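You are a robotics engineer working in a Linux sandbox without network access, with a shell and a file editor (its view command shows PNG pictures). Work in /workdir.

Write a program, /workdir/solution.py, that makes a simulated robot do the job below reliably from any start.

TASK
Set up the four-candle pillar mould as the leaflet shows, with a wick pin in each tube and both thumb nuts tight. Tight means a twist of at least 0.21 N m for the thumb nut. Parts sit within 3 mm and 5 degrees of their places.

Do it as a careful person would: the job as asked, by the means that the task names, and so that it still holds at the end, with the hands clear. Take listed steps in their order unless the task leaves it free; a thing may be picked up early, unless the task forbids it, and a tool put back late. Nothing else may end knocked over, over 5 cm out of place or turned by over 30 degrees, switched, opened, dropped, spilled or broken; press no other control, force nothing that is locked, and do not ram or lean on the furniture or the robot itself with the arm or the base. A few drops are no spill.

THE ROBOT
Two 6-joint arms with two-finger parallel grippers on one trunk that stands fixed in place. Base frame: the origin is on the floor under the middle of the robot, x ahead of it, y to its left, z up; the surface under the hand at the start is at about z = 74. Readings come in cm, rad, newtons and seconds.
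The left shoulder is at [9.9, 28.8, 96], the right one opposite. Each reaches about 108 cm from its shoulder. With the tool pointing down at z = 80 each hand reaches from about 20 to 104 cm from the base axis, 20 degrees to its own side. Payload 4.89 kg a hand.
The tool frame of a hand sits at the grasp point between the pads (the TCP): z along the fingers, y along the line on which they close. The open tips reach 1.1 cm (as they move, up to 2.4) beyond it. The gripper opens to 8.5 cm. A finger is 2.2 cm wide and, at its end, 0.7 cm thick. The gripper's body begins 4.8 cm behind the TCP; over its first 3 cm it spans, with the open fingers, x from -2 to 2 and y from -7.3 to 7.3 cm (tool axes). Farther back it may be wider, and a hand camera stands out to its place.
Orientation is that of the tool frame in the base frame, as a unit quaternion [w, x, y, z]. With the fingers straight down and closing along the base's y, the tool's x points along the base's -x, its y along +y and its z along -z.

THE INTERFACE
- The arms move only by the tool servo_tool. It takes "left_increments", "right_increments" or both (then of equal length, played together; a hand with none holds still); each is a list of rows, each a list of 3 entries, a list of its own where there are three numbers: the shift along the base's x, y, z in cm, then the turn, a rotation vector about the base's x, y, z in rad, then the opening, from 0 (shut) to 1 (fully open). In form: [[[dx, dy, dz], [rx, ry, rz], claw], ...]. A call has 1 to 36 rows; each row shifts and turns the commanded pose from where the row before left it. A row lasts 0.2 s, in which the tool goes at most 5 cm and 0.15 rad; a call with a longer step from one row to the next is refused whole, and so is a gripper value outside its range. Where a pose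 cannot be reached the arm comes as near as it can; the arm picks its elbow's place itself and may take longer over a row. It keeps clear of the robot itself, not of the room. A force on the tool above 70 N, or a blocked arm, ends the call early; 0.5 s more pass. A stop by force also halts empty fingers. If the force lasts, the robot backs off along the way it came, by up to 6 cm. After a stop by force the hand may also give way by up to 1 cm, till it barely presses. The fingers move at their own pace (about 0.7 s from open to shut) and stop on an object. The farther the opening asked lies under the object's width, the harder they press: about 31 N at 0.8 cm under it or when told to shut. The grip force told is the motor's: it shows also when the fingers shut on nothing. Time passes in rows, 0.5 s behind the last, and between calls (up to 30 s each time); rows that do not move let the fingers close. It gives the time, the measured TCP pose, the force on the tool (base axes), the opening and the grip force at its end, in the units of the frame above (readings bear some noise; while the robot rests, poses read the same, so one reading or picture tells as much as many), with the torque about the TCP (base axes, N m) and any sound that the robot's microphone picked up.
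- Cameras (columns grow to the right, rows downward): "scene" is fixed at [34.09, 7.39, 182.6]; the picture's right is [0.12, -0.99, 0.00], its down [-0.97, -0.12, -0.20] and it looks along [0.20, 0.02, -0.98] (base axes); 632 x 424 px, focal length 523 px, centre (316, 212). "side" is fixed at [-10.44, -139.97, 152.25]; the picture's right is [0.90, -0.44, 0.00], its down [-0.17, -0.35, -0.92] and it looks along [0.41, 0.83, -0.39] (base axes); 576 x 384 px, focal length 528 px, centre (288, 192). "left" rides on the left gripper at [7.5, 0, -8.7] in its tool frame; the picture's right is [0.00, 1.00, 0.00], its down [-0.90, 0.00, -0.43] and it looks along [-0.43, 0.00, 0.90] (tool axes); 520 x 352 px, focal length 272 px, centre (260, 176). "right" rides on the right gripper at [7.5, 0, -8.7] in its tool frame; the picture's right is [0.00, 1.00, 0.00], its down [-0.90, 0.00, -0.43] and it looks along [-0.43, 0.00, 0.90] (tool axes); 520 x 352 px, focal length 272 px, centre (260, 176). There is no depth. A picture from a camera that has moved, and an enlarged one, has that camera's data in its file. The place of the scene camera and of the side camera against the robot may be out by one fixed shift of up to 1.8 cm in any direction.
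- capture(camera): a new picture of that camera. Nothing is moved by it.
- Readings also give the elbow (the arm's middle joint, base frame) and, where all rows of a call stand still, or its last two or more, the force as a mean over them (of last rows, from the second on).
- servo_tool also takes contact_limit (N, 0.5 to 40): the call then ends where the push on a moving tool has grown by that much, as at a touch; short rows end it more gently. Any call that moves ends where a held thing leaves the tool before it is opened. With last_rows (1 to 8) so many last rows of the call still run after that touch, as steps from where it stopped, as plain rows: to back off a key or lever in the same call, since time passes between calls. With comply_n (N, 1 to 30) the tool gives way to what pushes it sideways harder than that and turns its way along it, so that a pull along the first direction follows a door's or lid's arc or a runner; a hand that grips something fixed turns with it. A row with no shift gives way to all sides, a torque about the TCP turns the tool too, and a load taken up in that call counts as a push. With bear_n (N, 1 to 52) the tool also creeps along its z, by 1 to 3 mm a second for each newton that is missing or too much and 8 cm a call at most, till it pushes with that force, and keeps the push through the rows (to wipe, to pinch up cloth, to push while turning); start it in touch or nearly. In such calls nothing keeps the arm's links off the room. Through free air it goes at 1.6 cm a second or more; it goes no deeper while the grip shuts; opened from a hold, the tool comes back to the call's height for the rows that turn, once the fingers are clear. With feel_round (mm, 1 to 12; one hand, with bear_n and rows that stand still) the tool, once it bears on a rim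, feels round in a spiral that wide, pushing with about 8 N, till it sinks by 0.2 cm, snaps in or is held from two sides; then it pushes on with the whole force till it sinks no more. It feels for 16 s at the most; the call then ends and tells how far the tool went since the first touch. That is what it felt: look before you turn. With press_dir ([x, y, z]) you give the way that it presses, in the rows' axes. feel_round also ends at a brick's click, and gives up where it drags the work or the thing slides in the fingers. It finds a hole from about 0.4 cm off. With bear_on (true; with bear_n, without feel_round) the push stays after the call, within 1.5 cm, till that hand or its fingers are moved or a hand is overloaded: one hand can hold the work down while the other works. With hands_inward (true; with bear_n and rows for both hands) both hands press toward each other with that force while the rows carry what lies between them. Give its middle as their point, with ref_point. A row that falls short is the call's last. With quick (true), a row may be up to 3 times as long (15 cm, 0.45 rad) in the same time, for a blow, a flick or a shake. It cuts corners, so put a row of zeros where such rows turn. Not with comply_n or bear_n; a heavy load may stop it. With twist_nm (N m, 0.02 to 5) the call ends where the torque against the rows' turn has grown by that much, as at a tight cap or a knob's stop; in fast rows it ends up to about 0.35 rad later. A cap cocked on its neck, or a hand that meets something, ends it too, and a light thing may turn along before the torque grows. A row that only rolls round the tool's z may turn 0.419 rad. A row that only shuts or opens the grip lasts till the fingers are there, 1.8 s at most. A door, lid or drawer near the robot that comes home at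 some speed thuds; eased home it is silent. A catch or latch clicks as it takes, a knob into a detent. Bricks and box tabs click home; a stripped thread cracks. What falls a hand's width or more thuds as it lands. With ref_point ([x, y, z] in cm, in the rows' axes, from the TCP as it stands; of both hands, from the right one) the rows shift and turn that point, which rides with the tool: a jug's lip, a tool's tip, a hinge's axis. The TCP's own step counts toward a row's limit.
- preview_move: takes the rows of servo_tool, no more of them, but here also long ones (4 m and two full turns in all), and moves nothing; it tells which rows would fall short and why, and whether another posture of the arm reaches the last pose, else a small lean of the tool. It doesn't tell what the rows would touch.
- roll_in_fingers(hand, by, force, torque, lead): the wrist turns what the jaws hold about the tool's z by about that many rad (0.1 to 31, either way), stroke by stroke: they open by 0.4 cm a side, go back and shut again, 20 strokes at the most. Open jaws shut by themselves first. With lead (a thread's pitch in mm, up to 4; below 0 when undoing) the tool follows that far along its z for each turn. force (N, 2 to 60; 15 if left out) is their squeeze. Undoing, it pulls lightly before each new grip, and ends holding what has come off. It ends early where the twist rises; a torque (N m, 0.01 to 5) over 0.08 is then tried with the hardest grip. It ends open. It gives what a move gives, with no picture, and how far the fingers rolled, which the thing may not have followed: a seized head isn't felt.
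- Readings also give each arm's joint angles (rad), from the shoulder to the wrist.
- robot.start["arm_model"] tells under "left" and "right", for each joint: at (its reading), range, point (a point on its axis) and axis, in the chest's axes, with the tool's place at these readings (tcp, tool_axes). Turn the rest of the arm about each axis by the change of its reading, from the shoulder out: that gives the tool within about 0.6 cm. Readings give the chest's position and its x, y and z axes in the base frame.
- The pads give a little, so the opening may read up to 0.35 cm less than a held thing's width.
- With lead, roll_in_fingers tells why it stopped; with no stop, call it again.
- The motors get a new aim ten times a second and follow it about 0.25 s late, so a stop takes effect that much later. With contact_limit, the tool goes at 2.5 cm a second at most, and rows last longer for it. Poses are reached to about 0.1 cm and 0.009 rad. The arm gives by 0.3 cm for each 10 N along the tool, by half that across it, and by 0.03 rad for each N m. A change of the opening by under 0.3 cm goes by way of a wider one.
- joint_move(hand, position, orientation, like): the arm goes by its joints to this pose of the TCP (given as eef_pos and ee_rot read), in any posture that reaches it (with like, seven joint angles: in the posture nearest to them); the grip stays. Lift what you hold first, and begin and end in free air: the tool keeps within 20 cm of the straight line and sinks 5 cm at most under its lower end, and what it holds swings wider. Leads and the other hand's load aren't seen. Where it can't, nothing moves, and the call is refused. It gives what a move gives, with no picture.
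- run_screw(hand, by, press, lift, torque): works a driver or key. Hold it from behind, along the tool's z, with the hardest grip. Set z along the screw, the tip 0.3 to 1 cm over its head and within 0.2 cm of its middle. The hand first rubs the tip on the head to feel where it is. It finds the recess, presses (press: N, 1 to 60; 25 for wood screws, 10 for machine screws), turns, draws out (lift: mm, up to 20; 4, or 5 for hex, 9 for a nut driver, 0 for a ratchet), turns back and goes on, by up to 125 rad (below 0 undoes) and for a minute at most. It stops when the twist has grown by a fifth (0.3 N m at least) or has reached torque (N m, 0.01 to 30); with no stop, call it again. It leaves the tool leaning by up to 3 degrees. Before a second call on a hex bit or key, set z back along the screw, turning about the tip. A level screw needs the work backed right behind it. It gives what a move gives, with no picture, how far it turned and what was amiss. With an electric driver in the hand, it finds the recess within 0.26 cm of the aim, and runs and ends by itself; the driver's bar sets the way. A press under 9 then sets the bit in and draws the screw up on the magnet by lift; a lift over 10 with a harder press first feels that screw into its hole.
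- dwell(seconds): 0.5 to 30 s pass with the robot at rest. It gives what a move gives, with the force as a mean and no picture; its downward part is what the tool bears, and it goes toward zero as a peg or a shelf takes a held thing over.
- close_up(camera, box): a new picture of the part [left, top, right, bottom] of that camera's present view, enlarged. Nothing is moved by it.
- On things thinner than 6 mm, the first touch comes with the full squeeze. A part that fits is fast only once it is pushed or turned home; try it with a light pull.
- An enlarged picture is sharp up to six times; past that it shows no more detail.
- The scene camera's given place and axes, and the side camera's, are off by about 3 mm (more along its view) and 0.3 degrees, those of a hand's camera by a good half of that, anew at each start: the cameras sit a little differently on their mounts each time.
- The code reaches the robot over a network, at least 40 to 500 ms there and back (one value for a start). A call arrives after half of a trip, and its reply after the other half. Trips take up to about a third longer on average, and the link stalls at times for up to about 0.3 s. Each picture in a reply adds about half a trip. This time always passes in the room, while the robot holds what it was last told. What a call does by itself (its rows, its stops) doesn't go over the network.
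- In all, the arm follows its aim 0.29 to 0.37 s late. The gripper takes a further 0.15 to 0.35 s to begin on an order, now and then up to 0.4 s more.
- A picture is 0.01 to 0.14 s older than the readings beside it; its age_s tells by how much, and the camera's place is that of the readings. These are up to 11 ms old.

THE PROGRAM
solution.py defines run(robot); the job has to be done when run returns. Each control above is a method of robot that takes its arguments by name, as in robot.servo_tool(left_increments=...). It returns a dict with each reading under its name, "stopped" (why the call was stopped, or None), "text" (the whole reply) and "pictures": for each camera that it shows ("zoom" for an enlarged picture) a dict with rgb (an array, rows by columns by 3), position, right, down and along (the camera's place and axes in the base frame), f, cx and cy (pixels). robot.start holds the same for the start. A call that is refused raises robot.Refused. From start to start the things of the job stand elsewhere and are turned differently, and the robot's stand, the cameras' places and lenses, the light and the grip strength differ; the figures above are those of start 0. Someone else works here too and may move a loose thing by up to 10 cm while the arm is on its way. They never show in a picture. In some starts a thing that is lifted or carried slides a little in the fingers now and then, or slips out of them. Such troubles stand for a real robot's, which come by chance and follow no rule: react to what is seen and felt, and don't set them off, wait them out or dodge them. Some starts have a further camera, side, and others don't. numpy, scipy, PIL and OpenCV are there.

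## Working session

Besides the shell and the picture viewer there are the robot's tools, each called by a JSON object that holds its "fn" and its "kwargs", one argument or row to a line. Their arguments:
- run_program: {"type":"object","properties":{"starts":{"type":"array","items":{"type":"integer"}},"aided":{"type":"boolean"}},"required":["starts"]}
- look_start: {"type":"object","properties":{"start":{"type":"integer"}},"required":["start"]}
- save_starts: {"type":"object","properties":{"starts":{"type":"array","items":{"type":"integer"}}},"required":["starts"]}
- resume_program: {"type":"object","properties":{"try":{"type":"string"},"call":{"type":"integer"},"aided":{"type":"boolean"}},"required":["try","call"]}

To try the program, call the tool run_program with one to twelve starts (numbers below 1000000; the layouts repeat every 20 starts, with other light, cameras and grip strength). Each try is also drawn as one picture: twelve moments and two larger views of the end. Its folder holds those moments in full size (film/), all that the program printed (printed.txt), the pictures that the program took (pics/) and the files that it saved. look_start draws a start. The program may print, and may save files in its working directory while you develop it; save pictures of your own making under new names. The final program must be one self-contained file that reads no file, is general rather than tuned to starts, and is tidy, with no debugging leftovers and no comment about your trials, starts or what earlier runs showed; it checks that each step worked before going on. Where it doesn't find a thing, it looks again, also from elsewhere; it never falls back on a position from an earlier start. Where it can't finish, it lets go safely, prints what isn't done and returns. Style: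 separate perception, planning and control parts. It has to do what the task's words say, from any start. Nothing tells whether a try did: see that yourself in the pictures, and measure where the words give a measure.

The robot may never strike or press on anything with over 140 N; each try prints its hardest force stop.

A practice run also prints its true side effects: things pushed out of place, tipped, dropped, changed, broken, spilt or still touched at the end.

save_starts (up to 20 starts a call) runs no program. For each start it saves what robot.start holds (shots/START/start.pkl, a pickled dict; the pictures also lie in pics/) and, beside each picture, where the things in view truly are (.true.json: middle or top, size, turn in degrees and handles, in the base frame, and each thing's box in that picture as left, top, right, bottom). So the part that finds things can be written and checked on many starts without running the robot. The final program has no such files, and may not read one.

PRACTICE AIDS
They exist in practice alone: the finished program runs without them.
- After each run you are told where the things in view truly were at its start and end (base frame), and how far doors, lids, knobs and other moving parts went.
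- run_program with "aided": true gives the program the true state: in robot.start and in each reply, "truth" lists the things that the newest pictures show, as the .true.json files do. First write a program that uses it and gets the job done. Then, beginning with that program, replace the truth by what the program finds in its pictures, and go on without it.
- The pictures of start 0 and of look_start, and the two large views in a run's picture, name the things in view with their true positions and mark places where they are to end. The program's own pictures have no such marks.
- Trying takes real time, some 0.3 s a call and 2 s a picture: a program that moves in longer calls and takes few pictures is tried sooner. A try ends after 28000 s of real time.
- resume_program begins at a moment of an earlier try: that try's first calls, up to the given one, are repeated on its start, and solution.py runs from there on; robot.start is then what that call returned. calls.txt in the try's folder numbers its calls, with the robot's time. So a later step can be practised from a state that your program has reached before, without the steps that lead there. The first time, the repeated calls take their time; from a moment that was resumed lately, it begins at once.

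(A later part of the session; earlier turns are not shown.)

```bash
cd /workdir; cat dev/src/b_percept.py
```

```text
# =============================================================================================
# Perception
# =============================================================================================

TABLE_COLOUR = np.array([79.0, 100.0, 87.0])


def ramp(x, low, high):
    return np.clip((x - low) / (high - low), 0, 1)


class View:
    """A picture of a hand camera, with the camera's place corrected by its mounting error."""

    def __init__(self, picture, gap, mount=np.zeros(6)):
        self.rgb = np.asarray(picture["rgb"], np.float32)
        self.gap = gap
        self.focal = float(picture["f"])
        self.centre = np.array([picture["cx"], picture["cy"]], float)
        self.told_position = np.array(picture["position"], float)
        self.told_axes = Rotation.from_matrix(
            np.array([picture[k] for k in ("right", "down", "along")], float).T).as_matrix()
        tool_axes = self.told_axes @ CAMERA_AXES.T
        self.tool = Pose(self.told_position - tool_axes @ CAMERA_AT, tool_axes)
        self.remount(mount)

    def remount(self, mount):
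        self.position = self.told_position + self.told_axes @ mount[:3]
        self.axes = self.told_axes @ Rotation.from_rotvec(mount[3:]).as_matrix()

    def depth(self, points):
        return (np.asarray(points) - self.position) @ self.axes[:, 2]

    def project(self, points):
        local = (np.asarray(points) - self.position) @ self.axes
        return self.centre + self.focal * local[..., :2] / np.maximum(local[..., 2:], 0.3)

    def on_level(self, pixels, z):
        """Where the rays through these pixels meet the height z."""
        rays = (np.asarray(pixels) - self.centre) / self.focal @ self.axes[:, :2].T + self.axes[:, 2]
        return self.position + rays * (z - self.position[2]) / np.minimum(rays[..., 2:], -0.02)

    def sample(self, image, pixels, outside=0.0):
        return ndimage.map_coordinates(image, [pixels[..., 1] - 0.5, pixels[..., 0] - 0.5],
                                       order=1, cval=outside)

    def draw(self, hulls, grow=0, origin=(0, 0), shape=None):
        """A mask of these convex bodies, in the whole picture or in a window of it."""
        mask = np.zeros(shape or self.rgb.shape[:2], np.uint8)
        for hull in hulls:
            if self.depth(hull).max() > 1:
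                pixels = np.clip(self.project(hull) - origin - 0.5, -2000, 2000)
                cv2.fillConvexPoly(mask, cv2.convexHull(np.int32(pixels * 16)), 1, shift=4)
        return grown(mask, grow)

    @cached_property
    def open_view(self):
        """1 where the hand's own fingers don't stand in the way."""
        hulls = [self.tool.world(box_corners(*box)) for box in finger_boxes(self.gap)]
        return 1 - self.draw(hulls, grow=int(self.focal / 90)).astype(np.float32)

    def open_view_past(self, hulls):
        """1 where neither the fingers nor these bodies stand in the way."""
        return self.open_view * (1 - self.draw(hulls, grow=3))

    @cached_property
    def colours(self):
        """How much each pixel has of each colour, after a white balance on the green table."""
        smooth = cv2.GaussianBlur(self.rgb, (0, 0), 0.6)
        r, g, b = smooth.transpose(2, 0, 1)
        table = (g > 1.1 * r) & (g < 1.6 * r) & (g > 1.03 * b) & (g < 1.35 * b) & (g > 35)
        if table.mean() > 0.03:
            smooth = smooth * np.float32(TABLE_COLOUR / np.median(smooth[table], axis=0))
        r, g, b = smooth.transpose(2, 0, 1)
        total = r + g + b + 15
        red = ramp((r - g) / total, 0.1, 0.25) * ramp((g - b) / total, 0.17, 0.11)
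        yellow = ramp((np.minimum(r, g) - b) / total, 0.06, 0.15)
        blue = ramp((b - r) / total, 0.09, 0.17)
        plain = ramp((r - g) / total, 0.1, 0.05) * (1 - yellow) * (1 - blue)
        green = ramp((g - (r + b) / 2) / total, 0.012, 0.042)
        return {"red": red, "yellow": yellow, "blue": blue, "green": plain * green,
                "bright": plain * ramp(r, 90, 125) * (1 - green ** 2),
                "dark": plain * (1 - green) * ramp(g, 100, 80)}

    def level_map(self, image, z, centre, half, step):
        """The image as it lies at height z, on a square grid (rows along x) about centre."""
        ticks = np.arange(-half, half + step / 2, step)
        x, y = np.meshgrid(centre[0] + ticks, centre[1] + ticks, indexing="ij")
        pixels = self.project(np.stack([x, y, np.full_like(x, z)], axis=-1))
        return self.sample(image, pixels).astype(np.float32)


def grown(mask, pixels):
    if pixels < 1:
        return mask
    return cv2.dilate(mask, cv2.getStructuringElement(cv2.MORPH_ELLIPSE, (2 * pixels + 1,) * 2))


# ---- fitting a model's edges to a picture ---------------------------------------------------

@dataclass
class Edges:
    """Points on edges, each with a tangent and a direction in which the picture gets darker."""
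    points: np.ndarray
    tangents: np.ndarray
    darker: np.ndarray

    @classmethod
    def ring(cls, radius, height, sign, x=0.0, count=48):
        around = spokes(count)
        return cls(radius * around + [x, 0, height], np.cross(UP, around), sign * around)

    @classmethod
    def line(cls, start, end, darker, count):
        points = np.linspace(start, end, count)
        return cls(points, np.tile(unit(points[1] - points[0]), (count, 1)), np.tile(darker, (count, 1)))

    @classmethod
    def join(cls, many):
        return cls(*(np.vstack([getattr(e, name) for e in many])
                     for name in ("points", "tangents", "darker")))

    def only(self, chosen):
        return Edges(self.points[chosen], self.tangents[chosen], self.darker[chosen])

    def on(self, part):
        return Edges(part.world(self.points), self.tangents @ part.axes.T, self.darker @ part.axes.T)


def find_edges(view, image, edges, reach, least, usable=None):
    """The sharpest step in the image near each model point: pixels, normals and validity."""
    pixels = view.project(edges.points)
    along = unit(view.project(edges.points + 0.01 * edges.tangents) - pixels)
    normals = along[:, ::-1] * [1, -1]
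    side = ((view.project(edges.points + 0.01 * edges.darker) - pixels) * normals).sum(1)
    normals = normals * np.where(side < 0, -1, 1)[:, None]
    step = 0.25
    offsets = np.arange(-reach - 2, reach + 2.01, step)
    profiles = view.sample(image, pixels[:, None] + offsets[:, None] * normals[:, None], np.nan)
    fall = -ndimage.gaussian_filter1d(profiles, 0.7 / step, axis=1, order=1, mode="nearest") / step
    fall = np.nan_to_num(fall)
    inner = np.abs(offsets) <= reach
    peak = np.argmax(np.where(inner, fall, -np.inf), axis=1)
    before, top, after = (fall[np.arange(len(peak)), peak + k] for k in (-1, 0, 1))
    shift = np.clip(0.5 * (before - after) / np.minimum(before - 2 * top + after, -1e-6), -1, 1)
    found = pixels + (offsets[peak] + step * shift)[:, None] * normals
    visible = view.sample(view.open_view if usable is None else usable, pixels) > 0.9
    return found, normals, visible & (top > least) & (top >= before) & (top >= after), visible


def solve(residuals, start, spread, centre=None, scale=0.4, rounds=6):
    """Robust least squares in pixels; spread is how far each unknown may be from centre."""
    x = np.array(start, float)
    centre = x.copy() if centre is None else centre
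    spread = np.asarray(spread, float)
    for _ in range(rounds):
        r = residuals(x)
        jacobian = np.stack([(residuals(x + h) - r) / h.sum()
                             for h in np.diag(np.minimum(spread * 0.01, 1e-3))], axis=1)
        weighted = jacobian.T / (scale ** 2 + r ** 2)
        x -= np.linalg.solve(weighted @ jacobian + np.diag(spread ** -2.0),
                             weighted @ r + (x - centre) / spread ** 2)
    return x


def fit_part(view, image, part, edges, spread, reach, pivot=None, least=2.5, usable=None):
    """Shifts and turns a part till its edges lie on the image's.

    spread tells how far it may shift along, and turn about, the axes of pivot. The score becomes
    the share of the edge points in view that agree.
    """
    pivot = pivot or Pose(part.position)
    spread = np.asarray(spread, float)
    free = spread > 0

    def moved(x):
        change = np.zeros(6)
        change[free] = x
        return part.turned(pivot.axes @ change[3:], pivot.position).shifted(pivot.axes @ change[:3])

    pixels = reach * view.focal / max(view.depth(part.world(edges.points)).mean(), 8)
    x = start = np.zeros(free.sum())
    for within in [r for r in (pixels, pixels / 2) if r > 2.5] + [2.5, 1.5]:
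        found, normals, good, visible = find_edges(view, image, edges.on(moved(x)), within, least, usable)
        if good.sum() < 8:
            return replace(part, score=0.0)

        def residuals(y):
            return ((view.project(moved(y).world(edges.points)) - found) * normals).sum(1)[good]

        x = solve(residuals, x, spread[free], start, scale=max(0.4, within / 5), rounds=4)
    agree = (np.abs(residuals(x)) < 0.5 + view.focal / 1400).sum()
    return replace(moved(x), score=float(agree / max(visible.sum(), len(good) / 4)))


# ---- the round parts ------------------------------------------------------------------------

def ring_edges(kind):
    return Edges.join([Edges.ring(*ring) for ring in kind.rings])


def outline_edges(view, part):
    """The points of a round part's rims that lie on its outline in this view."""
    rims = {rim for r0, r1, z0, z1, _ in part.kind.frusta for rim in ((r0, z0), (r1, z1))}
    edges = Edges.join([Edges.ring(radius, height, 1) for radius, height in sorted(rims)])
    beyond = view.project(part.world(edges.points + 0.08 * edges.darker))
    outside = np.ones(len(beyond), bool)
    for hull in part.hulls():
        contour = cv2.convexHull(np.float32(view.project(hull)))
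        outside &= [cv2.pointPolygonTest(contour, (float(u), float(v)), False) < 0 for u, v in beyond]
    return edges.only(outside)


def coloured_hulls(part):
    """The pieces of a part that show its colour: of a pin, that is the top of its foot."""
    if part.kind is PIN:
        return [part.world(PIN.radius * spokes(24) + 0.8 * UP)]
    return part.hulls()


def match_outline(view, colour, usable, part, reach):
    """Slides a part's outline over a colour map. Gives it at its best place, with a score."""
    hulls = coloured_hulls(part)
    pixels = view.project(np.vstack(hulls))
    if view.depth(part.position) < 4 or np.ptp(pixels, axis=0).max() > 400:
        return replace(part, score=0.0)
    rim = int(np.clip(0.25 * view.focal / view.depth(part.position), 2, 5))
    low = np.floor(pixels.min(0)).astype(int) - rim - 2
    size = np.ceil(pixels.max(0)).astype(int) + rim + 3 - low
    inside = view.draw(hulls, origin=low, shape=(size[1], size[0]))
    around = (grown(inside, rim) - inside).astype(np.float32)
    inside = inside.astype(np.float32)

    def window(image):
        shift = np.float32([[1, 0, reach - low[0]], [0, 1, reach - low[1]]])
        return cv2.warpAffine(image, shift, tuple(int(s) + 2 * reach for s in size),
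                              flags=cv2.INTER_NEAREST)

    def share(template, least):
        seen = cv2.matchTemplate(window(usable), template, cv2.TM_CCORR)
        hit = cv2.matchTemplate(window(colour * usable), template, cv2.TM_CCORR)
        return hit / np.maximum(seen, least * template.sum() + 1e-6)

    scores = share(inside, 0.85) - share(around, 0.3)
    row, column = np.unravel_index(np.argmax(scores), scores.shape)
    anchor = np.vstack(hulls).mean(0)
    moved = view.on_level(view.project(anchor) + [column - reach, row - reach], anchor[2])
    return replace(part.shifted(moved - anchor), score=float(scores[row, column]))


def table_around(view, part, usable):
    """The share of green table in a band round the part."""
    inside = view.draw(part.hulls())
    gap = int(np.clip(0.2 * view.focal / view.depth(part.position), 2, 5))
    band = (grown(inside, 2 * gap) - grown(inside, gap)) * usable
    return float((band * view.colours["green"]).sum() / max(band.sum(), 1))


def shows_bare_table(view, part, usable):
    """Whether the view shows plain table where the part was thought to be."""
    pixels = view.project(np.vstack(coloured_hulls(part)))
    inside = view.draw(coloured_hulls(part)) > 0
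    return bool(view.sample(usable, pixels).mean() > 0.7 and inside.any()
                and (view.colours["green"] * usable)[inside].mean() > 0.6)


def centre_standing(view, part, usable=None, reach=0.3):
    """Centres an upright part by its rings."""
    return fit_part(view, view.rgb[..., part.kind.channel], part, ring_edges(part.kind),
                    (1, 1, 0, 0, 0, 0), reach, least=1.5, usable=usable)


def standing_parts(view, kind, usable):
    """The parts of one kind that stand upright on the table in this view."""
    colour = view.colours[kind.colour].copy()
    blobs, _ = ndimage.label(grown(np.uint8(colour * usable > 0.5), 1))
    rise = np.vstack(coloured_hulls(Part(np.zeros(3), kind=kind)))[:, 2].mean()
    found = []
    for index, box in enumerate(ndimage.find_objects(blobs), 1):
        for _ in range(3):
            rows, columns = np.nonzero((blobs[box] == index) & (colour[box] > 0.5))
            if len(rows) < 12:
                break
            pixels = np.c_[columns + box[1].start, rows + box[0].start] + 0.5
            foot = view.on_level(pixels.mean(0), TABLE + rise) - rise * UP
            disc = np.pi * (kind.radius * view.focal / view.depth(foot)) ** 2
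            if not (0.25 * disc < len(rows) < (15 if kind is TUBE else 2.8) * disc
                    and view.depth(foot) < 75):
                break
            part = Part(foot, kind=kind)
            for reach in (int(np.ptp(pixels, axis=0).max() / 2) + 2, 4, 2):
                part = match_outline(view, colour, usable, part, reach)
            if part.score < 0.45:
                break
            if table_around(view, part, usable) > 0.4:
                found.append(centre_standing(view, part, usable))
            colour[view.draw(coloured_hulls(part), grow=2) > 0] = 0
    return [part for part in found if part.score > (0.75 if kind is PIN else 0.3)]


# ---- the base and the trough ----------------------------------------------------------------

def plate_edges(kind, long_from=0.0):
    """The sides of a bright plate with rounded corners; the long ones from long_from outward."""
    length, width, z = kind.blocks[0]
    x, y = length / 2, width / 2
    lines = []
    for s in (-1, 1):
        lines.append(Edges.line((s * x, 1 - y, z), (s * x, y - 1, z), (s, 0, 0), 16))
        lines += [Edges.line((t * long_from, s * y, z), (t * (x - 1), s * y, z), (0, s, 0),
                             int(2 * (x - long_from)) + 1) for t in (-1, 1)]
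    return Edges.join(lines)


PLATE_EDGES = {
    BASE: plate_edges(BASE),
    TROUGH: Edges.join([plate_edges(TROUGH, TROUGH_WALLS / 2 + 0.8)]
                       + [Edges.ring(TROUGH_HOLE, TROUGH_FLOOR - 0.05, -1, x, 32) for x in SOCKETS]
                       + [Edges.ring(EAR_HOLE, TROUGH_FLOOR, -1, x, 20) for x in STUDS])}


def centre_plate(view, plate, reach, usable=None, spread=(2, 2, 0, 0, 0, 0.2)):
    return fit_part(view, view.rgb.min(axis=2), plate, PLATE_EDGES[plate.kind], spread, reach,
                    least=6, usable=usable)


def find_plate(view, kind, usable):
    """The best place on the table for a bright rectangle with a row of round holes."""
    length, width, height = kind.blocks[0]
    z, step = TABLE + height, 0.4
    centre = view.on_level(view.centre, z)
    half = min(1.1 * (view.position[2] - z), 60) // step * step
    evidence = view.level_map((2 * view.colours["bright"] - 1) * usable, z, centre, half, step)
    x, y = np.meshgrid(*[np.arange(-42, 43) * step] * 2, indexing="ij")
    best = Part.level(kind, 0, 0, score=-1.0)
    for angle in np.radians(np.arange(0, 180, 3)):
        along, across = x * np.cos(angle) + y * np.sin(angle), y * np.cos(angle) - x * np.sin(angle)
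        beyond = np.maximum(np.abs(along) - length / 2, np.abs(across) - width / 2)
        hole = np.min([np.hypot(along - s, across) for s in SOCKETS], axis=0) < 1.4
        face, band = (beyond < -0.2) & ~hole, (beyond > 0.3) & (beyond < 1.3)
        kernel = face / face.sum() - band / band.sum()
        if kind is TROUGH:
            kernel += face / face.sum() - hole / hole.sum()
        scores = cv2.filter2D(evidence, -1, np.float32(kernel), borderType=cv2.BORDER_CONSTANT)
        i, j = np.unravel_index(np.argmax(scores), scores.shape)
        if scores[i, j] > best.score:
            best = Part.level(kind, centre[0] - half + i * step, centre[1] - half + j * step, angle,
                              score=float(scores[i, j]))
    return centre_plate(view, best, 1.0 if kind is BASE else 0.7, usable)


def calibrate(views, base):
    """The mounting errors of the hand cameras and the base's place, from views of the base.

    views maps each hand to its views. The last unknown of each camera is the number of pixels
    by which its blur widens bright things.
    """
    hands = list(views)
    start = np.r_[base.position[:2], base.heading, np.zeros(7 * len(hands))]
    spread = np.r_[2, 2, 0.2, np.tile([0.1, 0.1, 0.2, 0.002, 0.002, 0.001, 0.03], len(hands))]

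    def posed(x):
        edges = PLATE_EDGES[BASE].on(Part.level(BASE, *x[:3]))
        for hand, own in zip(hands, x[3:].reshape(-1, 7)):
            for view in views[hand]:
                view.remount(own[:6])
                yield view, edges, own[6]

    x = start
    for reach in (8, 4, 2, 1.5):
        seen = [find_edges(view, view.rgb.min(axis=2), edges, reach, 6) for view, edges, _ in posed(x)]

        def residuals(y):
            return np.concatenate([((view.project(edges.points) - found) * normals).sum(1)[good] + blur
                                   for (view, edges, blur), (found, normals, good, _)
                                   in zip(posed(y), seen)])

        x = solve(residuals, x, spread, start, scale=max(0.3, reach / 5), rounds=4)
    error = float(np.median(np.abs(residuals(x))))
    return dict(zip(hands, x[3:].reshape(-1, 7)[:, :6])), Part.level(BASE, *x[:3]), error


# ---- a part in the hand ---------------------------------------------------------------------

def locate_held(view, held, slide):
    """Where a part (given in the tool frame) now sits in the fingers.

    slide is how far it may have moved along the fingers.
    """
    kind, part = held.kind, held.carried_by(view.tool)
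    pads = Pose(view.tool.world(1.2 * UP), view.tool.axes)
    if kind is TROUGH:
        image, edges, spread = view.rgb.min(axis=2), PLATE_EDGES[kind], (0.1, 0.02, slide, 0, 0.01, 0.002)
    elif kind is PIN:
        image, edges, spread = view.rgb.min(axis=2), ring_edges(kind), (0.01, 0.02, slide, 0.003, 0.01, 0)
    else:
        image, edges = 100 * view.colours[kind.colour], outline_edges(view, part)
        spread = (0.1, 0.02, slide, 0, 0.01 if kind is TUBE else 0.002, 0)
    return fit_part(view, image, part, edges, spread, 0.7, pads, least=4).relative_to(view.tool)


# ---- what is known of the table -------------------------------------------------------------

class Bench:
    """The base, the parts that are home on it, and the parts that are still loose."""

    def __init__(self, base):
        self.base = base
        self.home = set()
        self.loose = []

    def open_places(self, kind):
        return [place for place in kind.places if (kind, place) not in self.home]

    def loose_of(self, kind):
        return [part for part in self.loose if part.kind is kind]

    def assembly(self):
        return [self.base] + [seated(kind, place, self.base) for kind, place in self.home]

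    def obstacles(self, without=None):
        return np.vstack([part.surface() for part in self.assembly() + self.loose if part is not without])

    def note(self, part):
        self.loose = [old for old in self.loose_apart_from(part)] + [part]

    def loose_apart_from(self, part):
        return [old for old in self.loose if old.kind is not part.kind
                or part.kind is not TROUGH and flat_distance(old.middle, part.middle) > 2.2]

    def follow_base(self, view, held=None):
        """Keeps up with small shifts of the base. Tells whether the view bears its place out."""
        above = self.assembly()[1:] + ([held.carried_by(view.tool)] if held else [])
        usable = view.open_view_past(hulls_of(above) + self.base.hulls()[1:])
        base = centre_plate(view, self.base, 0.5, usable, (0.05, 0.05, 0, 0, 0, 0.005))
        if base.score > 0.55:
            self.base = base
        return base.score > 0.55

    def take_in(self, view):
        """Brings the loose parts up to date with a view. Gives those that it shows."""
        usable = view.open_view_past(hulls_of(self.assembly()))
        self.loose = [part for part in self.loose if not shows_bare_table(view, part, usable)]
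        seen = []
        if self.open_places(TROUGH):
            known = [centre_plate(view, part, 0.5, usable) for part in self.loose_of(TROUGH)]
            seen = [part for part in known or [find_plate(view, TROUGH, usable)] if part.score > 0.45]
        usable = view.open_view_past(hulls_of(self.assembly() + (seen or self.loose_of(TROUGH))))
        for kind in ROUND_KINDS:
            if self.open_places(kind):
                seen += standing_parts(view, kind, usable)
        for part in seen:
            self.note(part)
        return seen


def hulls_of(parts):
    return [hull for part in parts for hull in part.hulls()]
```

```bash
cd /workdir; cat dev/src/c_plan.py dev/src/d_control.py
```

```text
# =============================================================================================
# Planning
# =============================================================================================

SAFE_LEVEL = STUD_TOP + 1.9
ARM_LENGTH, ARM_OFFSET, WRIST_LENGTH, TOOL_LENGTH = 83.7, 13.4, 10.0, 24.2


def spare_reach(shoulder, pose):
    """By how much the arm falls short of being stretched out at this pose."""
    wrist = pose.position - TOOL_LENGTH * pose.axis - shoulder
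    out = np.sqrt(max(wrist[:2] @ wrist[:2] - ARM_OFFSET ** 2, 0))
    lean = np.arctan2(pose.axis[:2] @ unit(wrist[:2]), -pose.axis[2])
    return ARM_LENGTH - np.hypot(out - WRIST_LENGTH * np.cos(lean),
                                 wrist[2] - WRIST_LENGTH * np.sin(lean))


def within_reach(shoulder, pose, spare=1.5):
    """The pose, drawn toward the shoulder as far as the arm needs."""
    for _ in range(3):
        lack = max(spare - spare_reach(shoulder, pose), 0)
        pose = pose.shifted(lack * unit((shoulder - pose.position) * [1, 1, 0]))
    return pose


def viewpoint(target, distance, yaw=0.0, tilt=0.0, off_axis=0.15):
    """The pose from which the camera has the target in the part of its view above the fingers."""
    pose = Pose.of_tool(np.zeros(3), yaw, tilt)
    sight = CAMERA_AXES @ [0, -np.sin(off_axis), np.cos(off_axis)]
    return pose.shifted(target - pose.world(CAMERA_AT + distance * sight))


def aloft(pose, held=None):
    """The pose straight above or below, at which the hand and its load pass over everything."""
    lowest = pose.position[2] - tip_reach(0) - 0.3
    if held:
        lowest = min(lowest, held.carried_by(pose).surface()[:, 2].min())
    return pose.shifted((SAFE_LEVEL - lowest) * UP)


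def path_rows(start, goal, opening, stride):
    """Rows along a straight line, starting and ending gently."""
    shift, turn = goal.position - start.position, goal.tool_angles - start.tool_angles
    steps = max(np.linalg.norm(shift) / stride, np.abs(turn).sum() / 0.14)
    ease = [0.3, 0.7] if steps > 1.5 else [0.5] if steps > 0.4 else []
    weights = ease + [1.0] * int(np.ceil(max(steps - 2 * sum(ease), 0 if ease else 1))) + ease[::-1]
    shares = np.r_[0, np.cumsum(weights)] / sum(weights)
    poses = [Pose.of_tool(start.position + s * shift, *(start.tool_angles + s * turn)) for s in shares]
    return [[(b.position - a.position).tolist(),
             Rotation.from_matrix(b.axes @ a.axes.T).as_rotvec().tolist(), opening]
            for a, b in zip(poses, poses[1:])]


def clearance(pose, gap, obstacles):
    """The least distance from the obstacles to the gripper on its way in to this pose."""
    near = pose.local(obstacles[np.linalg.norm(obstacles[:, :2] - pose.position[:2], axis=1) < 22])
    boxes = gripper_boxes(gap)
    boxes[:, 0, 2] = -40
    outside = np.maximum(boxes[:, None, 0] - near, near - boxes[:, None, 1])
    distance = np.linalg.norm(np.maximum(outside, 0), axis=2) + np.minimum(outside.max(axis=2), 0)
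    return float(distance.min(initial=10))


def wrapped(angle):
    return (angle + np.pi) % (2 * np.pi) - np.pi


def yaws_along(heading):
    """The yaws within the wrist's range at which the jaws close across this direction."""
    return [yaw for yaw in (wrapped(heading), wrapped(heading + np.pi)) if abs(yaw) < 2.1]


@dataclass
class Grasp:
    pose: Pose
    gap: float
    room: float


def plan_grasp(part, obstacles):
    """The way to take a standing part from above that leaves the most room round the gripper."""
    kind = part.kind
    centre = part.at(kind.tips + tip_reach(kind.width))
    yaws = yaws_along(part.heading) if kind is TROUGH else np.radians(np.arange(-105, 106, 15))
    grasps = [Grasp(pose, kind.width + margin, clearance(pose, kind.width + margin, obstacles))
              for pose in (Pose.of_tool(centre, yaw) for yaw in yaws) for margin in (1.8, 0.9)]
    return max(grasps, key=lambda g: min(g.room, 1.2) + 0.4 * g.gap - 0.1 * abs(g.pose.tool_angles[0]))


def plan_setting(held, target, yaw):
    """The pose of the TCP, near this yaw, that brings a held part onto its target."""
    pose = Pose.of_tool(np.zeros(3), yaw)
    pose = pose.turned(rotation_between(held.carried_by(pose).axis, UP), pose.position)
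    if held.kind is TROUGH:
        error = wrapped(2 * (target.heading - held.carried_by(pose).heading)) / 2
        pose = pose.turned(error * UP, pose.position)
    return pose.shifted(target.position - held.carried_by(pose).position)


def rotation_between(a, b):
    normal = np.cross(a, b)
    return normal / max(np.linalg.norm(normal), 1e-9) * np.arccos(np.clip(a @ b, -1, 1))


def setting_yaw(held, target, base, present_yaw):
    """The jaws close across the base, clear of the studs, with the camera toward the nearer end.

    A pin is so thin that the camera can stay toward the robot, where it sees the whole base.
    """
    if held.kind is PIN:
        across = min(yaws_along(base.heading + np.pi / 2), key=abs)
        return across + 0.08 * (target.position - base.position)[1]
    if held.kind is TROUGH:
        return min(yaws_along(base.heading), key=lambda yaw: abs(yaw - present_yaw))
    outward = target.position - base.position
    return max(yaws_along(base.heading), key=lambda yaw: Pose.of_tool(UP, yaw).axes[:, 0] @ outward)


def choose_move(bench, kind, shoulders, active):
    """Which hand takes which part to which place: the place that is hardest to serve comes first.

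    Gives the spare reach of that move too; below zero, no hand reaches both part and place.
    """
    grasps = {part: plan_grasp(part, bench.obstacles(without=part)) for part in bench.loose_of(kind)}

    def best_for(place):
        target = seated(kind, place, bench.base)
        moves = []
        for part, grasp in grasps.items():
            held = part.relative_to(grasp.pose)
            above = aloft(plan_setting(held, target, grasp.pose.tool_angles[0]), held)
            for side, shoulder in shoulders.items():
                spare = min(spare_reach(shoulder, grasp.pose), spare_reach(shoulder, above), 8) - 0.7
                merit = spare + 3 * min(grasp.room, 1) + 2 * part.score + (side == active) - 20 * (spare < 0)
                moves.append((merit, spare, side, part, place))
        return max(moves, key=lambda move: move[0])[1:]

    return min(map(best_for, bench.open_places(kind)), key=lambda move: move[0])


# =============================================================================================
# Control
# =============================================================================================

STILL = [0.0, 0.0, 0.0]
TOUCH = 4.0
THREAD_PITCH_MM = 1.25
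TIGHT = 0.3


class Setback(Exception):
    """A step didn't work; it can be begun again."""


class Impasse(Exception):
    """The job can't go on."""


class Arm:
    """One arm with its gripper and camera."""

    def __init__(self, robot, side):
        self.robot, self.side = robot, side
        self.reading = robot.start
        self.opening = min(self.gap / FULL_GAP, 1.0)
        self.mount = np.zeros(6)
        self.held = None
        self.shoulder = np.add(robot.start["chest position"], robot.start["arm_model"][side]["point"][0])

    @property
    def pose(self):
        w, x, y, z = self.reading[f"{self.side}_ee_rot"]
        return Pose(np.array(self.reading[f"{self.side}_eef_pos"], float),
                    Rotation.from_quat([x, y, z, w]).as_matrix())

    @property
    def gap(self):
        return float(self.reading[f"{self.side}_finger_gap"])

    @property
    def load(self):
        """The held part where it now is."""
        return self.held.carried_by(self.pose)

    def grips(self, kind):
        return max(kind.width - 0.5, 0.12) < self.gap < kind.width + 0.4

    def play(self, rows, **options):
        """Runs the rows and comes to rest. Tells whether something stopped them."""
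        rows = rows + [[STILL, STILL, self.opening]] * 2
        for first in range(0, len(rows), 36):
            self.reading = self.robot.servo_tool(
                **{f"{self.side}_increments": rows[first:first + 36]}, **options)
            if self.reading["stopped"]:
                break
        stopped = bool(self.reading["stopped"])
        if self.held and stopped and not options:
            self.reading = self.robot.dwell(seconds=0.6)
        if self.held and not self.grips(self.held.kind):
            raise Setback(f"the {self.held.kind.name} slipped out of the fingers")
        return stopped

    def move(self, goal, gap=None, stride=4.5, **options):
        if gap is not None:
            self.opening = min(gap / FULL_GAP, 1.0)
        return self.play(path_rows(self.pose, goal, self.opening, stride), **options)

    def travel(self, goal, gap=None):
        """Rises above everything, if it isn't there yet, and goes to a pose up there."""
        above = aloft(self.pose, self.held)
        if above.position[2] > self.pose.position[2] + 0.6:
            self.move(within_reach(self.shoulder, above, 0.7), stride=3.0)
        if self.move(within_reach(self.shoulder, goal, 0.7), gap):
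            raise Setback("the arm was stopped on its way")

    def feel_to(self, goal, stride=0.45, force=TOUCH):
        """Goes slowly, ready to stop at a touch. Tells whether it touched."""
        return self.move(goal, stride=stride, contact_limit=force)

    def settle(self, goal, tolerance, slant=0.015):
        """Closes in on a pose nearby by small corrections."""
        for _ in range(5):
            pose = self.pose
            point = self.held.position if self.held else np.zeros(3)
            miss = goal.world(point) - pose.world(point)
            turn = Rotation.from_matrix(goal.axes @ pose.axes.T).as_rotvec()
            if np.linalg.norm(turn) < slant:
                if np.hypot(*miss[:2]) < tolerance and abs(miss[2]) < 0.2:
                    return
                turn = np.zeros(3)
            gain = 1.0 if np.linalg.norm(miss) > 0.4 else 0.7
            self.feel_to(pose.turned(gain * turn, pose.world(point)).shifted(gain * miss))

    def set_jaws(self, gap):
        self.opening = min(gap / FULL_GAP, 1.0)
        self.reading = self.robot.servo_tool(**{f"{self.side}_increments": [[STILL, STILL, self.opening]]})

    def release(self):
        width, self.held = self.held.kind.width, None
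        self.set_jaws(width + 1.3)

    def look(self):
        picture = self.robot.capture(camera=self.side)["pictures"][self.side]
        return View(picture, self.gap, self.mount)
```

```bash
cd /workdir; cat dev/src/e_job.py; cat dev/src/hook.py dev/src/trace.py 2>/dev/null || cat dev/hook.py dev/trace.py; cat dev/load.py
```

```text
class Job:
    """The steps of the leaflet, each of them checked."""

    def __init__(self, robot):
        self.robot = robot
        self.arms = {side: Arm(robot, side) for side in ("right", "left")}
        self.arm = self.arms["right"]
        self.bench = None

    # ---- taking turns and looking round -----------------------------------------------------

    def park(self, arm):
        outward = 1 if arm.side == "left" else -1
        y = np.clip(self.bench.base.position[1] + 44 * outward, -50, 45)
        arm.travel(Pose.of_tool([40, y, 112]), FULL_GAP)

    def use(self, side):
        if self.arm.side != side:
            self.park(self.arm)
            self.arm = self.arms[side]

    def look_from(self, pose):
        self.arm.travel(within_reach(self.arm.shoulder, pose, 3.0), FULL_GAP)
        return self.arm.look()

    def first_look(self):
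        """Finds the base with the right hand's camera."""
        views = (self.look_from(viewpoint(np.array([x, y, TABLE]), 47, 0, 0.1, 0.25))
                 for x, y in ((66, -10), (76, -25), (58, -20), (76, -5)))
        start = View(self.robot.start["pictures"]["right"], self.arm.gap)
        for view in chain([start], views):
            base = find_plate(view, BASE, view.open_view)
            if base.score > 0.6:
                return base
        raise Impasse("the base is nowhere to be seen")

    def survey(self):
        """Both cameras look at the base from several sides, to learn their mounts, and at the parts."""
        self.bench = bench = Bench(self.first_look())
        self.park(self.arms["left"])
        of_base, of_table = {}, {}
        for side, outward in (("right", -1), ("left", 1)):
            self.use(side)
            centre = bench.base.at(BASE_TOP - TABLE)
            of_table[side] = [self.look_from(viewpoint(centre + [-8, 33 * outward, 0], 47, 0, 0.1, 0.25))]
            of_base[side] = [self.look_from(viewpoint(centre + [-2, 5 * outward, 0], 46, 0, 0.1, 0.2))]
            of_base[side] += [self.look_from(viewpoint(centre, distance, yaw * outward, tilt))
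                              for yaw, tilt, distance in ((1.4, 0.15, 36), (0, 0, 28), (-1.4, 0.15, 36))]
        mounts, bench.base, _ = calibrate(of_base, bench.base)
        for side, mount in mounts.items():
            self.arms[side].mount = mount
            for view in of_table[side] + of_base[side][:2]:
                view.remount(mount)
                bench.take_in(view)

    def search(self, kind):
        """Looks over the whole table for a part of this kind."""
        centre = self.bench.base.position
        for across in (0, 30, -30, -50) if kind in (PIN, SEAL) else (0, -30, -50, 30):
            self.use("left" if across > 0 or across == 0 and self.arm.side == "left" else "right")
            for ahead in (-10, 12):
                self.bench.take_in(self.look_from(viewpoint(centre + [ahead, across, 0], 40, 0, 0.1)))
                if self.bench.loose_of(kind):
                    return
        raise Impasse(f"no {kind.name} is to be found")

    def find_base_again(self):
        """Looks at the base from above, and seeks it anew if it isn't where it was."""
        arm, bench = self.arm, self.bench
        for distance, yaw in ((40, 0), (48, 0.8), (48, -0.8)):
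            pose = viewpoint(bench.base.position, distance, yaw, 0, 0.22)
            arm.travel(within_reach(arm.shoulder, pose.at_height(
                max(pose.position[2], aloft(pose, arm.held).position[2])), 3.0))
            view = arm.look()
            if bench.follow_base(view, arm.held):
                return
            before, bench.base = bench.base, find_plate(view, BASE, view.open_view)
            if abs(wrapped(bench.base.heading - before.heading)) > np.pi / 2:
                bench.base = bench.base.turned(np.pi * UP, bench.base.position)
            if bench.follow_base(view, arm.held):
                return
            bench.base = before
        raise Impasse("the base is nowhere to be seen")

    # ---- taking a part ----------------------------------------------------------------------

    def pick(self, part):
        arm, bench, kind = self.arm, self.bench, part.kind
        grasp = plan_grasp(part, bench.obstacles(without=part))
        arm.travel(aloft(grasp.pose), FULL_GAP)
        seen = [p for p in bench.take_in(arm.look())
                if p.kind is kind and flat_distance(p.middle, part.middle) < 2.2]
        if not seen:
            bench.loose = [p for p in bench.loose if p is not part]
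            raise Setback(f"the {kind.name} isn't where it was")
        part = seen[0]
        grasp = plan_grasp(part, bench.obstacles(without=part))
        arm.travel(aloft(grasp.pose), grasp.gap)
        if arm.feel_to(grasp.pose.shifted(0.1 * UP)):
            raise Setback(f"the fingers met something on their way to the {kind.name}")
        arm.settle(grasp.pose, 0.15)
        arm.set_jaws(0)
        if not arm.grips(kind):
            arm.set_jaws(grasp.gap)
            raise Setback(f"the fingers missed the {kind.name}")
        held = part.relative_to(arm.pose)
        arm.held = held.shifted([0, -held.position[1], 0])
        bench.loose.remove(part)

    # ---- putting a part home ----------------------------------------------------------------

    def check_hold(self, view, slide):
        held = locate_held(view, self.arm.held, slide)
        if held.score > 0.3:
            self.arm.held = held

    def insert(self, place):
        """Lowers the held part onto its place, starting over where it catches."""
        arm, bench, kind = self.arm, self.bench, self.arm.held.kind
        yaw = setting_yaw(arm.held, seated(kind, place, bench.base), bench.base, arm.pose.tool_angles[0])

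        def pose_at(z):
            return plan_setting(arm.held, seated(kind, place, bench.base).at_height(z), yaw)

        slide = 0.05
        for attempt, nudge in enumerate([(0, 0)] * 2 + [(1, 0), (-1, 0), (0, 1), (0, -1)]):
            if kind is PIN:
                above = aloft(pose_at(kind.entry), arm.held)
                arm.travel(above.shifted(15 * above.axes[:, 0]))
                self.check_hold(arm.look(), slide)
            if attempt == 0 or kind is PIN:
                arm.travel(aloft(pose_at(kind.entry), arm.held))
                self.check_hold(arm.look(), slide) if kind is TUBE else None
            if arm.feel_to(pose_at(kind.entry + 0.7)):
                raise Setback(f"the {kind.name} met something on its way down")
            view = arm.look()
            bench.follow_base(view, arm.held)
            if kind is not PIN:
                self.check_hold(view, slide)
            offset = 0.1 * np.r_[nudge, 0]
            arm.settle(pose_at(kind.entry + 0.6).shifted(offset), 0.2 if kind is SEAL else 0.07,
                       0.005 if kind is TROUGH else 0.015)
            end = pose_at(kind.seat - 0.3).shifted(offset)
            end = end.at_height(max(end.position[2], PIN_TOP - PALM + 0.7))
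            if kind is NUT:
                arm.feel_to(end, 0.12)
                return
            touched = arm.feel_to(pose_at(kind.entry - 0.7).shifted(offset), 0.15)
            if not touched and kind.entry - kind.seat > 1.5:
                touched = arm.feel_to(end.shifted(1.0 * UP), 0.3)
            if not touched:
                touched = arm.feel_to(end, 0.15)
            if not touched or arm.load.position[2] < kind.seat + 0.3:
                return
            if arm.load.position[2] < kind.entry - 0.45:
                arm.feel_to(arm.pose.at_height(end.position[2]), 0.12, 12)
                if arm.load.position[2] < kind.seat + 0.3:
                    return
            arm.move(arm.pose.shifted((kind.entry + 0.7 - arm.load.position[2]) * UP), stride=0.6)
        raise Setback(f"the {kind.name} won't go home")

    def tighten(self, place):
        arm = self.arm
        arm.held = None
        for _ in range(5):
            arm.reading = self.robot.roll_in_fingers(hand=arm.side, by=31, torque=TIGHT, lead=THREAD_PITCH_MM)
            arm.opening = arm.gap / FULL_GAP
            if "twist" in arm.reading["text"]:
                break

    def inspect(self, kind, place):
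        part = seated(kind, place, self.bench.base)
        view = self.look_from(aloft(Pose.of_tool(part.position)))
        self.bench.home.add((kind, place))
        if not self.bench.follow_base(view):
            self.find_base_again()
        self.bench.take_in(view)

    def fit_one(self, kind):
        if not self.bench.loose_of(kind):
            self.search(kind)
        shoulders = {side: arm.shoulder for side, arm in self.arms.items()}
        spare, side, part, place = choose_move(self.bench, kind, shoulders, self.arm.side)
        self.use(side)
        self.pick(part)
        self.insert(place)
        if kind is NUT:
            self.tighten(place)
        else:
            self.arm.release()
        self.inspect(kind, place)

    def regroup(self):
        """After a setback: frees the hand and looks at the place where it happened."""
        arm = self.arm
        if arm.held and arm.grips(arm.held.kind):
            arm.travel(aloft(Pose.of_tool(self.bench.base.position + [-14, 0, 0]), arm.held))
            arm.feel_to(arm.pose.shifted((TABLE - 0.3 - arm.load.position[2]) * UP))
            arm.release()
        arm.held = None
        where = arm.pose.position
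        self.bench.take_in(self.look_from(viewpoint(np.r_[where[:2], TABLE], 36, 0, 0.1)))

    def work(self):
        self.survey()
        setbacks = 0
        for kind in LEAFLET_ORDER:
            while self.bench.open_places(kind):
                try:
                    self.fit_one(kind)
                except Setback as setback:
                    print(f"Trying again: {setback}.")
                    setbacks += 1
                    if setbacks > 12:
                        raise Impasse("too many steps went wrong") from setback
                    self.regroup()
        self.park(self.arm)


def run(robot):
    job = Job(robot)
    try:
        job.work()
    except Impasse as impasse:
        print(f"Not done: {impasse}.")


# ---- development hooks ----
import pickle as _pk, time as _tm
_LOG=[]; _T0=_tm.time()
def log(*a): print(*a,file=open("log.txt","a"))
def keep(tag,**d):
    _pk.dump(dict(tag=tag,**d),open('rec.pkl','ab'))
class _Spy:
    def __init__(s,robot): s._r=robot; s.start=robot.start; s.Refused=robot.Refused; s.n=0; s.last=robot.start
    def __getattr__(s,name):
        f=getattr(s._r,name)
        def g(**k):
            r=f(**k); s.n+=1; s.last=r
            d={a:b for a,b in r.items() if a!='pictures'}
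            pics={c:dict(p,rgb=cv2.imencode('.png',p['rgb'])[1].tobytes()) for c,p in (r.get('pictures') or {}).items()}
            keep('call',n=s.n,name=name,args=k,reply=d,pics=pics)
            extra=[l for l in r['text'].split('\n') if not l.startswith(('left_','right_','chest','t:','left joints','right joints','stops so far','truth'))]
            if name not in('capture','close_up') and (any('changed by as much' not in l for l in extra+[r['stopped']] if l)): log(f"   [{s.n} t={r.get('t')}] {name}",r['stopped'] and r['stopped'][:70],[l[:400] for l in extra if l!=r['stopped'] and 'changed by as much' not in l])
            return r
        return g
import sys as _sys, traceback as _tb
_S={}
def _f(a,n=2): return '['+' '.join(f'{x:.{n}f}' for x in np.ravel(a))+']'
def _dump(p): return p and (p.kind.name,p.position,p.axes,p.score)
def _wrap(cls,name):
    def deco(g):
        f=getattr(cls,name); setattr(cls,name,lambda self,*a,**k:g(f,self,*a,**k))
    return deco
def _now():
    _S['t']=_S['r'].last.get('t') or _S.get('t'); return f"[{_S['r'].n} {_S['t']}]"
@_wrap(Arm,'look')
def _(f,s):
    v=f(s); j=_S['job']; b=j.bench
    fr=_sys._getframe(2); label=fr.f_code.co_name
    if label=='look_from': label=fr.f_back.f_code.co_name
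    keep('view',label=label,n=_S['r'].n,h=s.side,gap=s.gap,mount=s.mount,held=_dump(s.held),base=b and _dump(b.base),home=b and [(k.name,p) for k,p in b.home],loose=b and [_dump(p) for p in b.loose])
    return v
@_wrap(Arm,'feel_to')
def _(f,s,goal,*a,**k):
    r=f(s,goal,*a,**k)
    if r: log('     touch',_now(),'tcp',_f(s.pose.position),'goal z %.2f'%goal.position[2],'foot',s.held and _f(_S['job'].bench.base.local(s.load.position)+[0,0,74]),'F',s.reading[s.side+'_ft_force'],a)
    return r
@_wrap(Job,'pick')
def _(f,s,part):
    log(_now(),'PICK',part.kind.name,s.arm.side,_f(part.position,1),'%.2f'%part.score); f(s,part)
    log('     got gap',s.arm.gap,'N',s.arm.reading[s.arm.side+'_grasp_force'],'held',_f(s.arm.held.position),'yaw %.0f'%np.degrees(s.arm.pose.tool_angles[0]))
    if EXTRA: s.arm.look()
@_wrap(Job,'insert')
def _(f,s,place):
    f(s,place); log('     IN',_now(),place,'foot',_f(s.bench.base.local(s.arm.load.position)+[0,0,74]))
_lh=locate_held
def locate_held(view,held,*a,**k):
    r=_lh(view,held,*a,**k); T=[x for x in _S['r'].last.get('truth',[]) if held.kind.name[-4:] in x['name']]
    t=''
    if T:
        x=min(T,key=lambda x:np.linalg.norm(view.tool.world(held.middle)-x['centre'])); t=f" true mid {_f(view.tool.local(x['centre']))} tilt {x.get('tilt')}"
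    log('     hold',_now(),'mid',_f(r.middle),'axis',_f(r.axis[:2],3),'%.2f'%r.score,t); return r
@_wrap(Bench,'follow_base')
def _(f,s,view,held=None):
    b=s.base; r=f(s,view,held)
    if not r or flat_distance(b.position,s.base.position)>0.05: log('     base',_now(),r,_f(s.base.position[:2]-b.position[:2]),'%.4f %.2f'%(s.base.heading-b.heading,s.base.score))
    return r
@_wrap(Job,'survey')
def _(f,s):
    f(s); log(_now(),'survey',_f(s.bench.base.position),[len(s.bench.loose_of(k)) for k in LEAFLET_ORDER],[_f(a.mount,3) for a in s.arms.values()])
def print(*a,_p=print,**k):
    _p(*a,**k)
    if not k: _p('##',_now(),*a,file=open('log.txt','a'))
_init=Job.__init__
def _i(s,robot): _init(s,robot); _S['job']=s
Job.__init__=_i
_run=run
def run(robot):
    _S['r']=_Spy(robot)
    try: _run(_S['r'])
    except BaseException: log(_tb.format_exc()); raise
    finally: log('END',_now(),'real %.0f'%(_tm.time()-_T0))
EXTRA=False
import glob,pickle,json,time
from PIL import Image
exec(''.join(open(f).read() for f in sorted(glob.glob('/workdir/dev/src/[a-e]_*.py'))))
from lib import tile
np.set_printoptions(suppress=True,linewidth=200,precision=3)
NAME={PIN:'wick pin',SEAL:'mould seal',TUBE:'mould tube',SPACER:'spacer sleeve',NUT:'thumb nut'}
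def dots(im,v,P,col=(0,255,255),k=1):
    for q in v.project(P)*k: cv2.circle(im,(int(q[0]),int(q[1])),0,col,1)
def records(run):
    R=[]
    with open(run+'/rec.pkl','rb') as f:
        while True:
            try: R.append(pickle.load(f))
            except EOFError: return R
def picture(call):
    p=dict(list(call['pics'].values())[0]); p['rgb']=cv2.imdecode(np.frombuffer(p['rgb'],np.uint8),1); return p
def truth(run):
    s=int(run.split('start')[-1])%20; T={}
    for f in glob.glob(f'/workdir/shots/{s}/pics/*.true.json'):
        for x in json.load(open(f))['things']: T[(x['name'],tuple(x['centre']))]=x
    return list(T.values())
KINDS={k.name:k for k in LEAFLET_ORDER+(BASE,)}
def undump(d): return d and Part(d[1],d[2],KINDS[d[0]],d[3])
def views(run):
    R=records(run); calls={r['n']:r for r in R if r['tag']=='call'}; V={}
    for r in R:
        if r['tag']=='view':
            v=V[r['n']]=View(picture(calls[r['n']]),r['gap'],r['mount']); v.rec=r; v.label=r['label']; v.truth=calls[r['n']]['reply'].get('truth',[])
            v.held=undump(r['held'])
            if r['base']:
                v.bench=Bench(undump(r['base'])); v.bench.home={(KINDS[k],p) for k,p in r['home']}; v.bench.loose=[undump(p) for p in r['loose']]
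    return V
def crop(v,P,half=2.6,k=200,img=None):
    c=v.project(P); h=half*v.focal/v.depth(P); s=k/(2*h)
    return cv2.warpAffine(np.uint8(v.rgb if img is None else img),np.float32([[s,0,k/2-s*(c[0]-.5)],[0,s,k/2-s*(c[1]-.5)]]),(k,k),flags=cv2.INTER_CUBIC)
def show(ims,cols): Image.fromarray(tile(ims,cols)).save('/workdir/dev/m.png')
```

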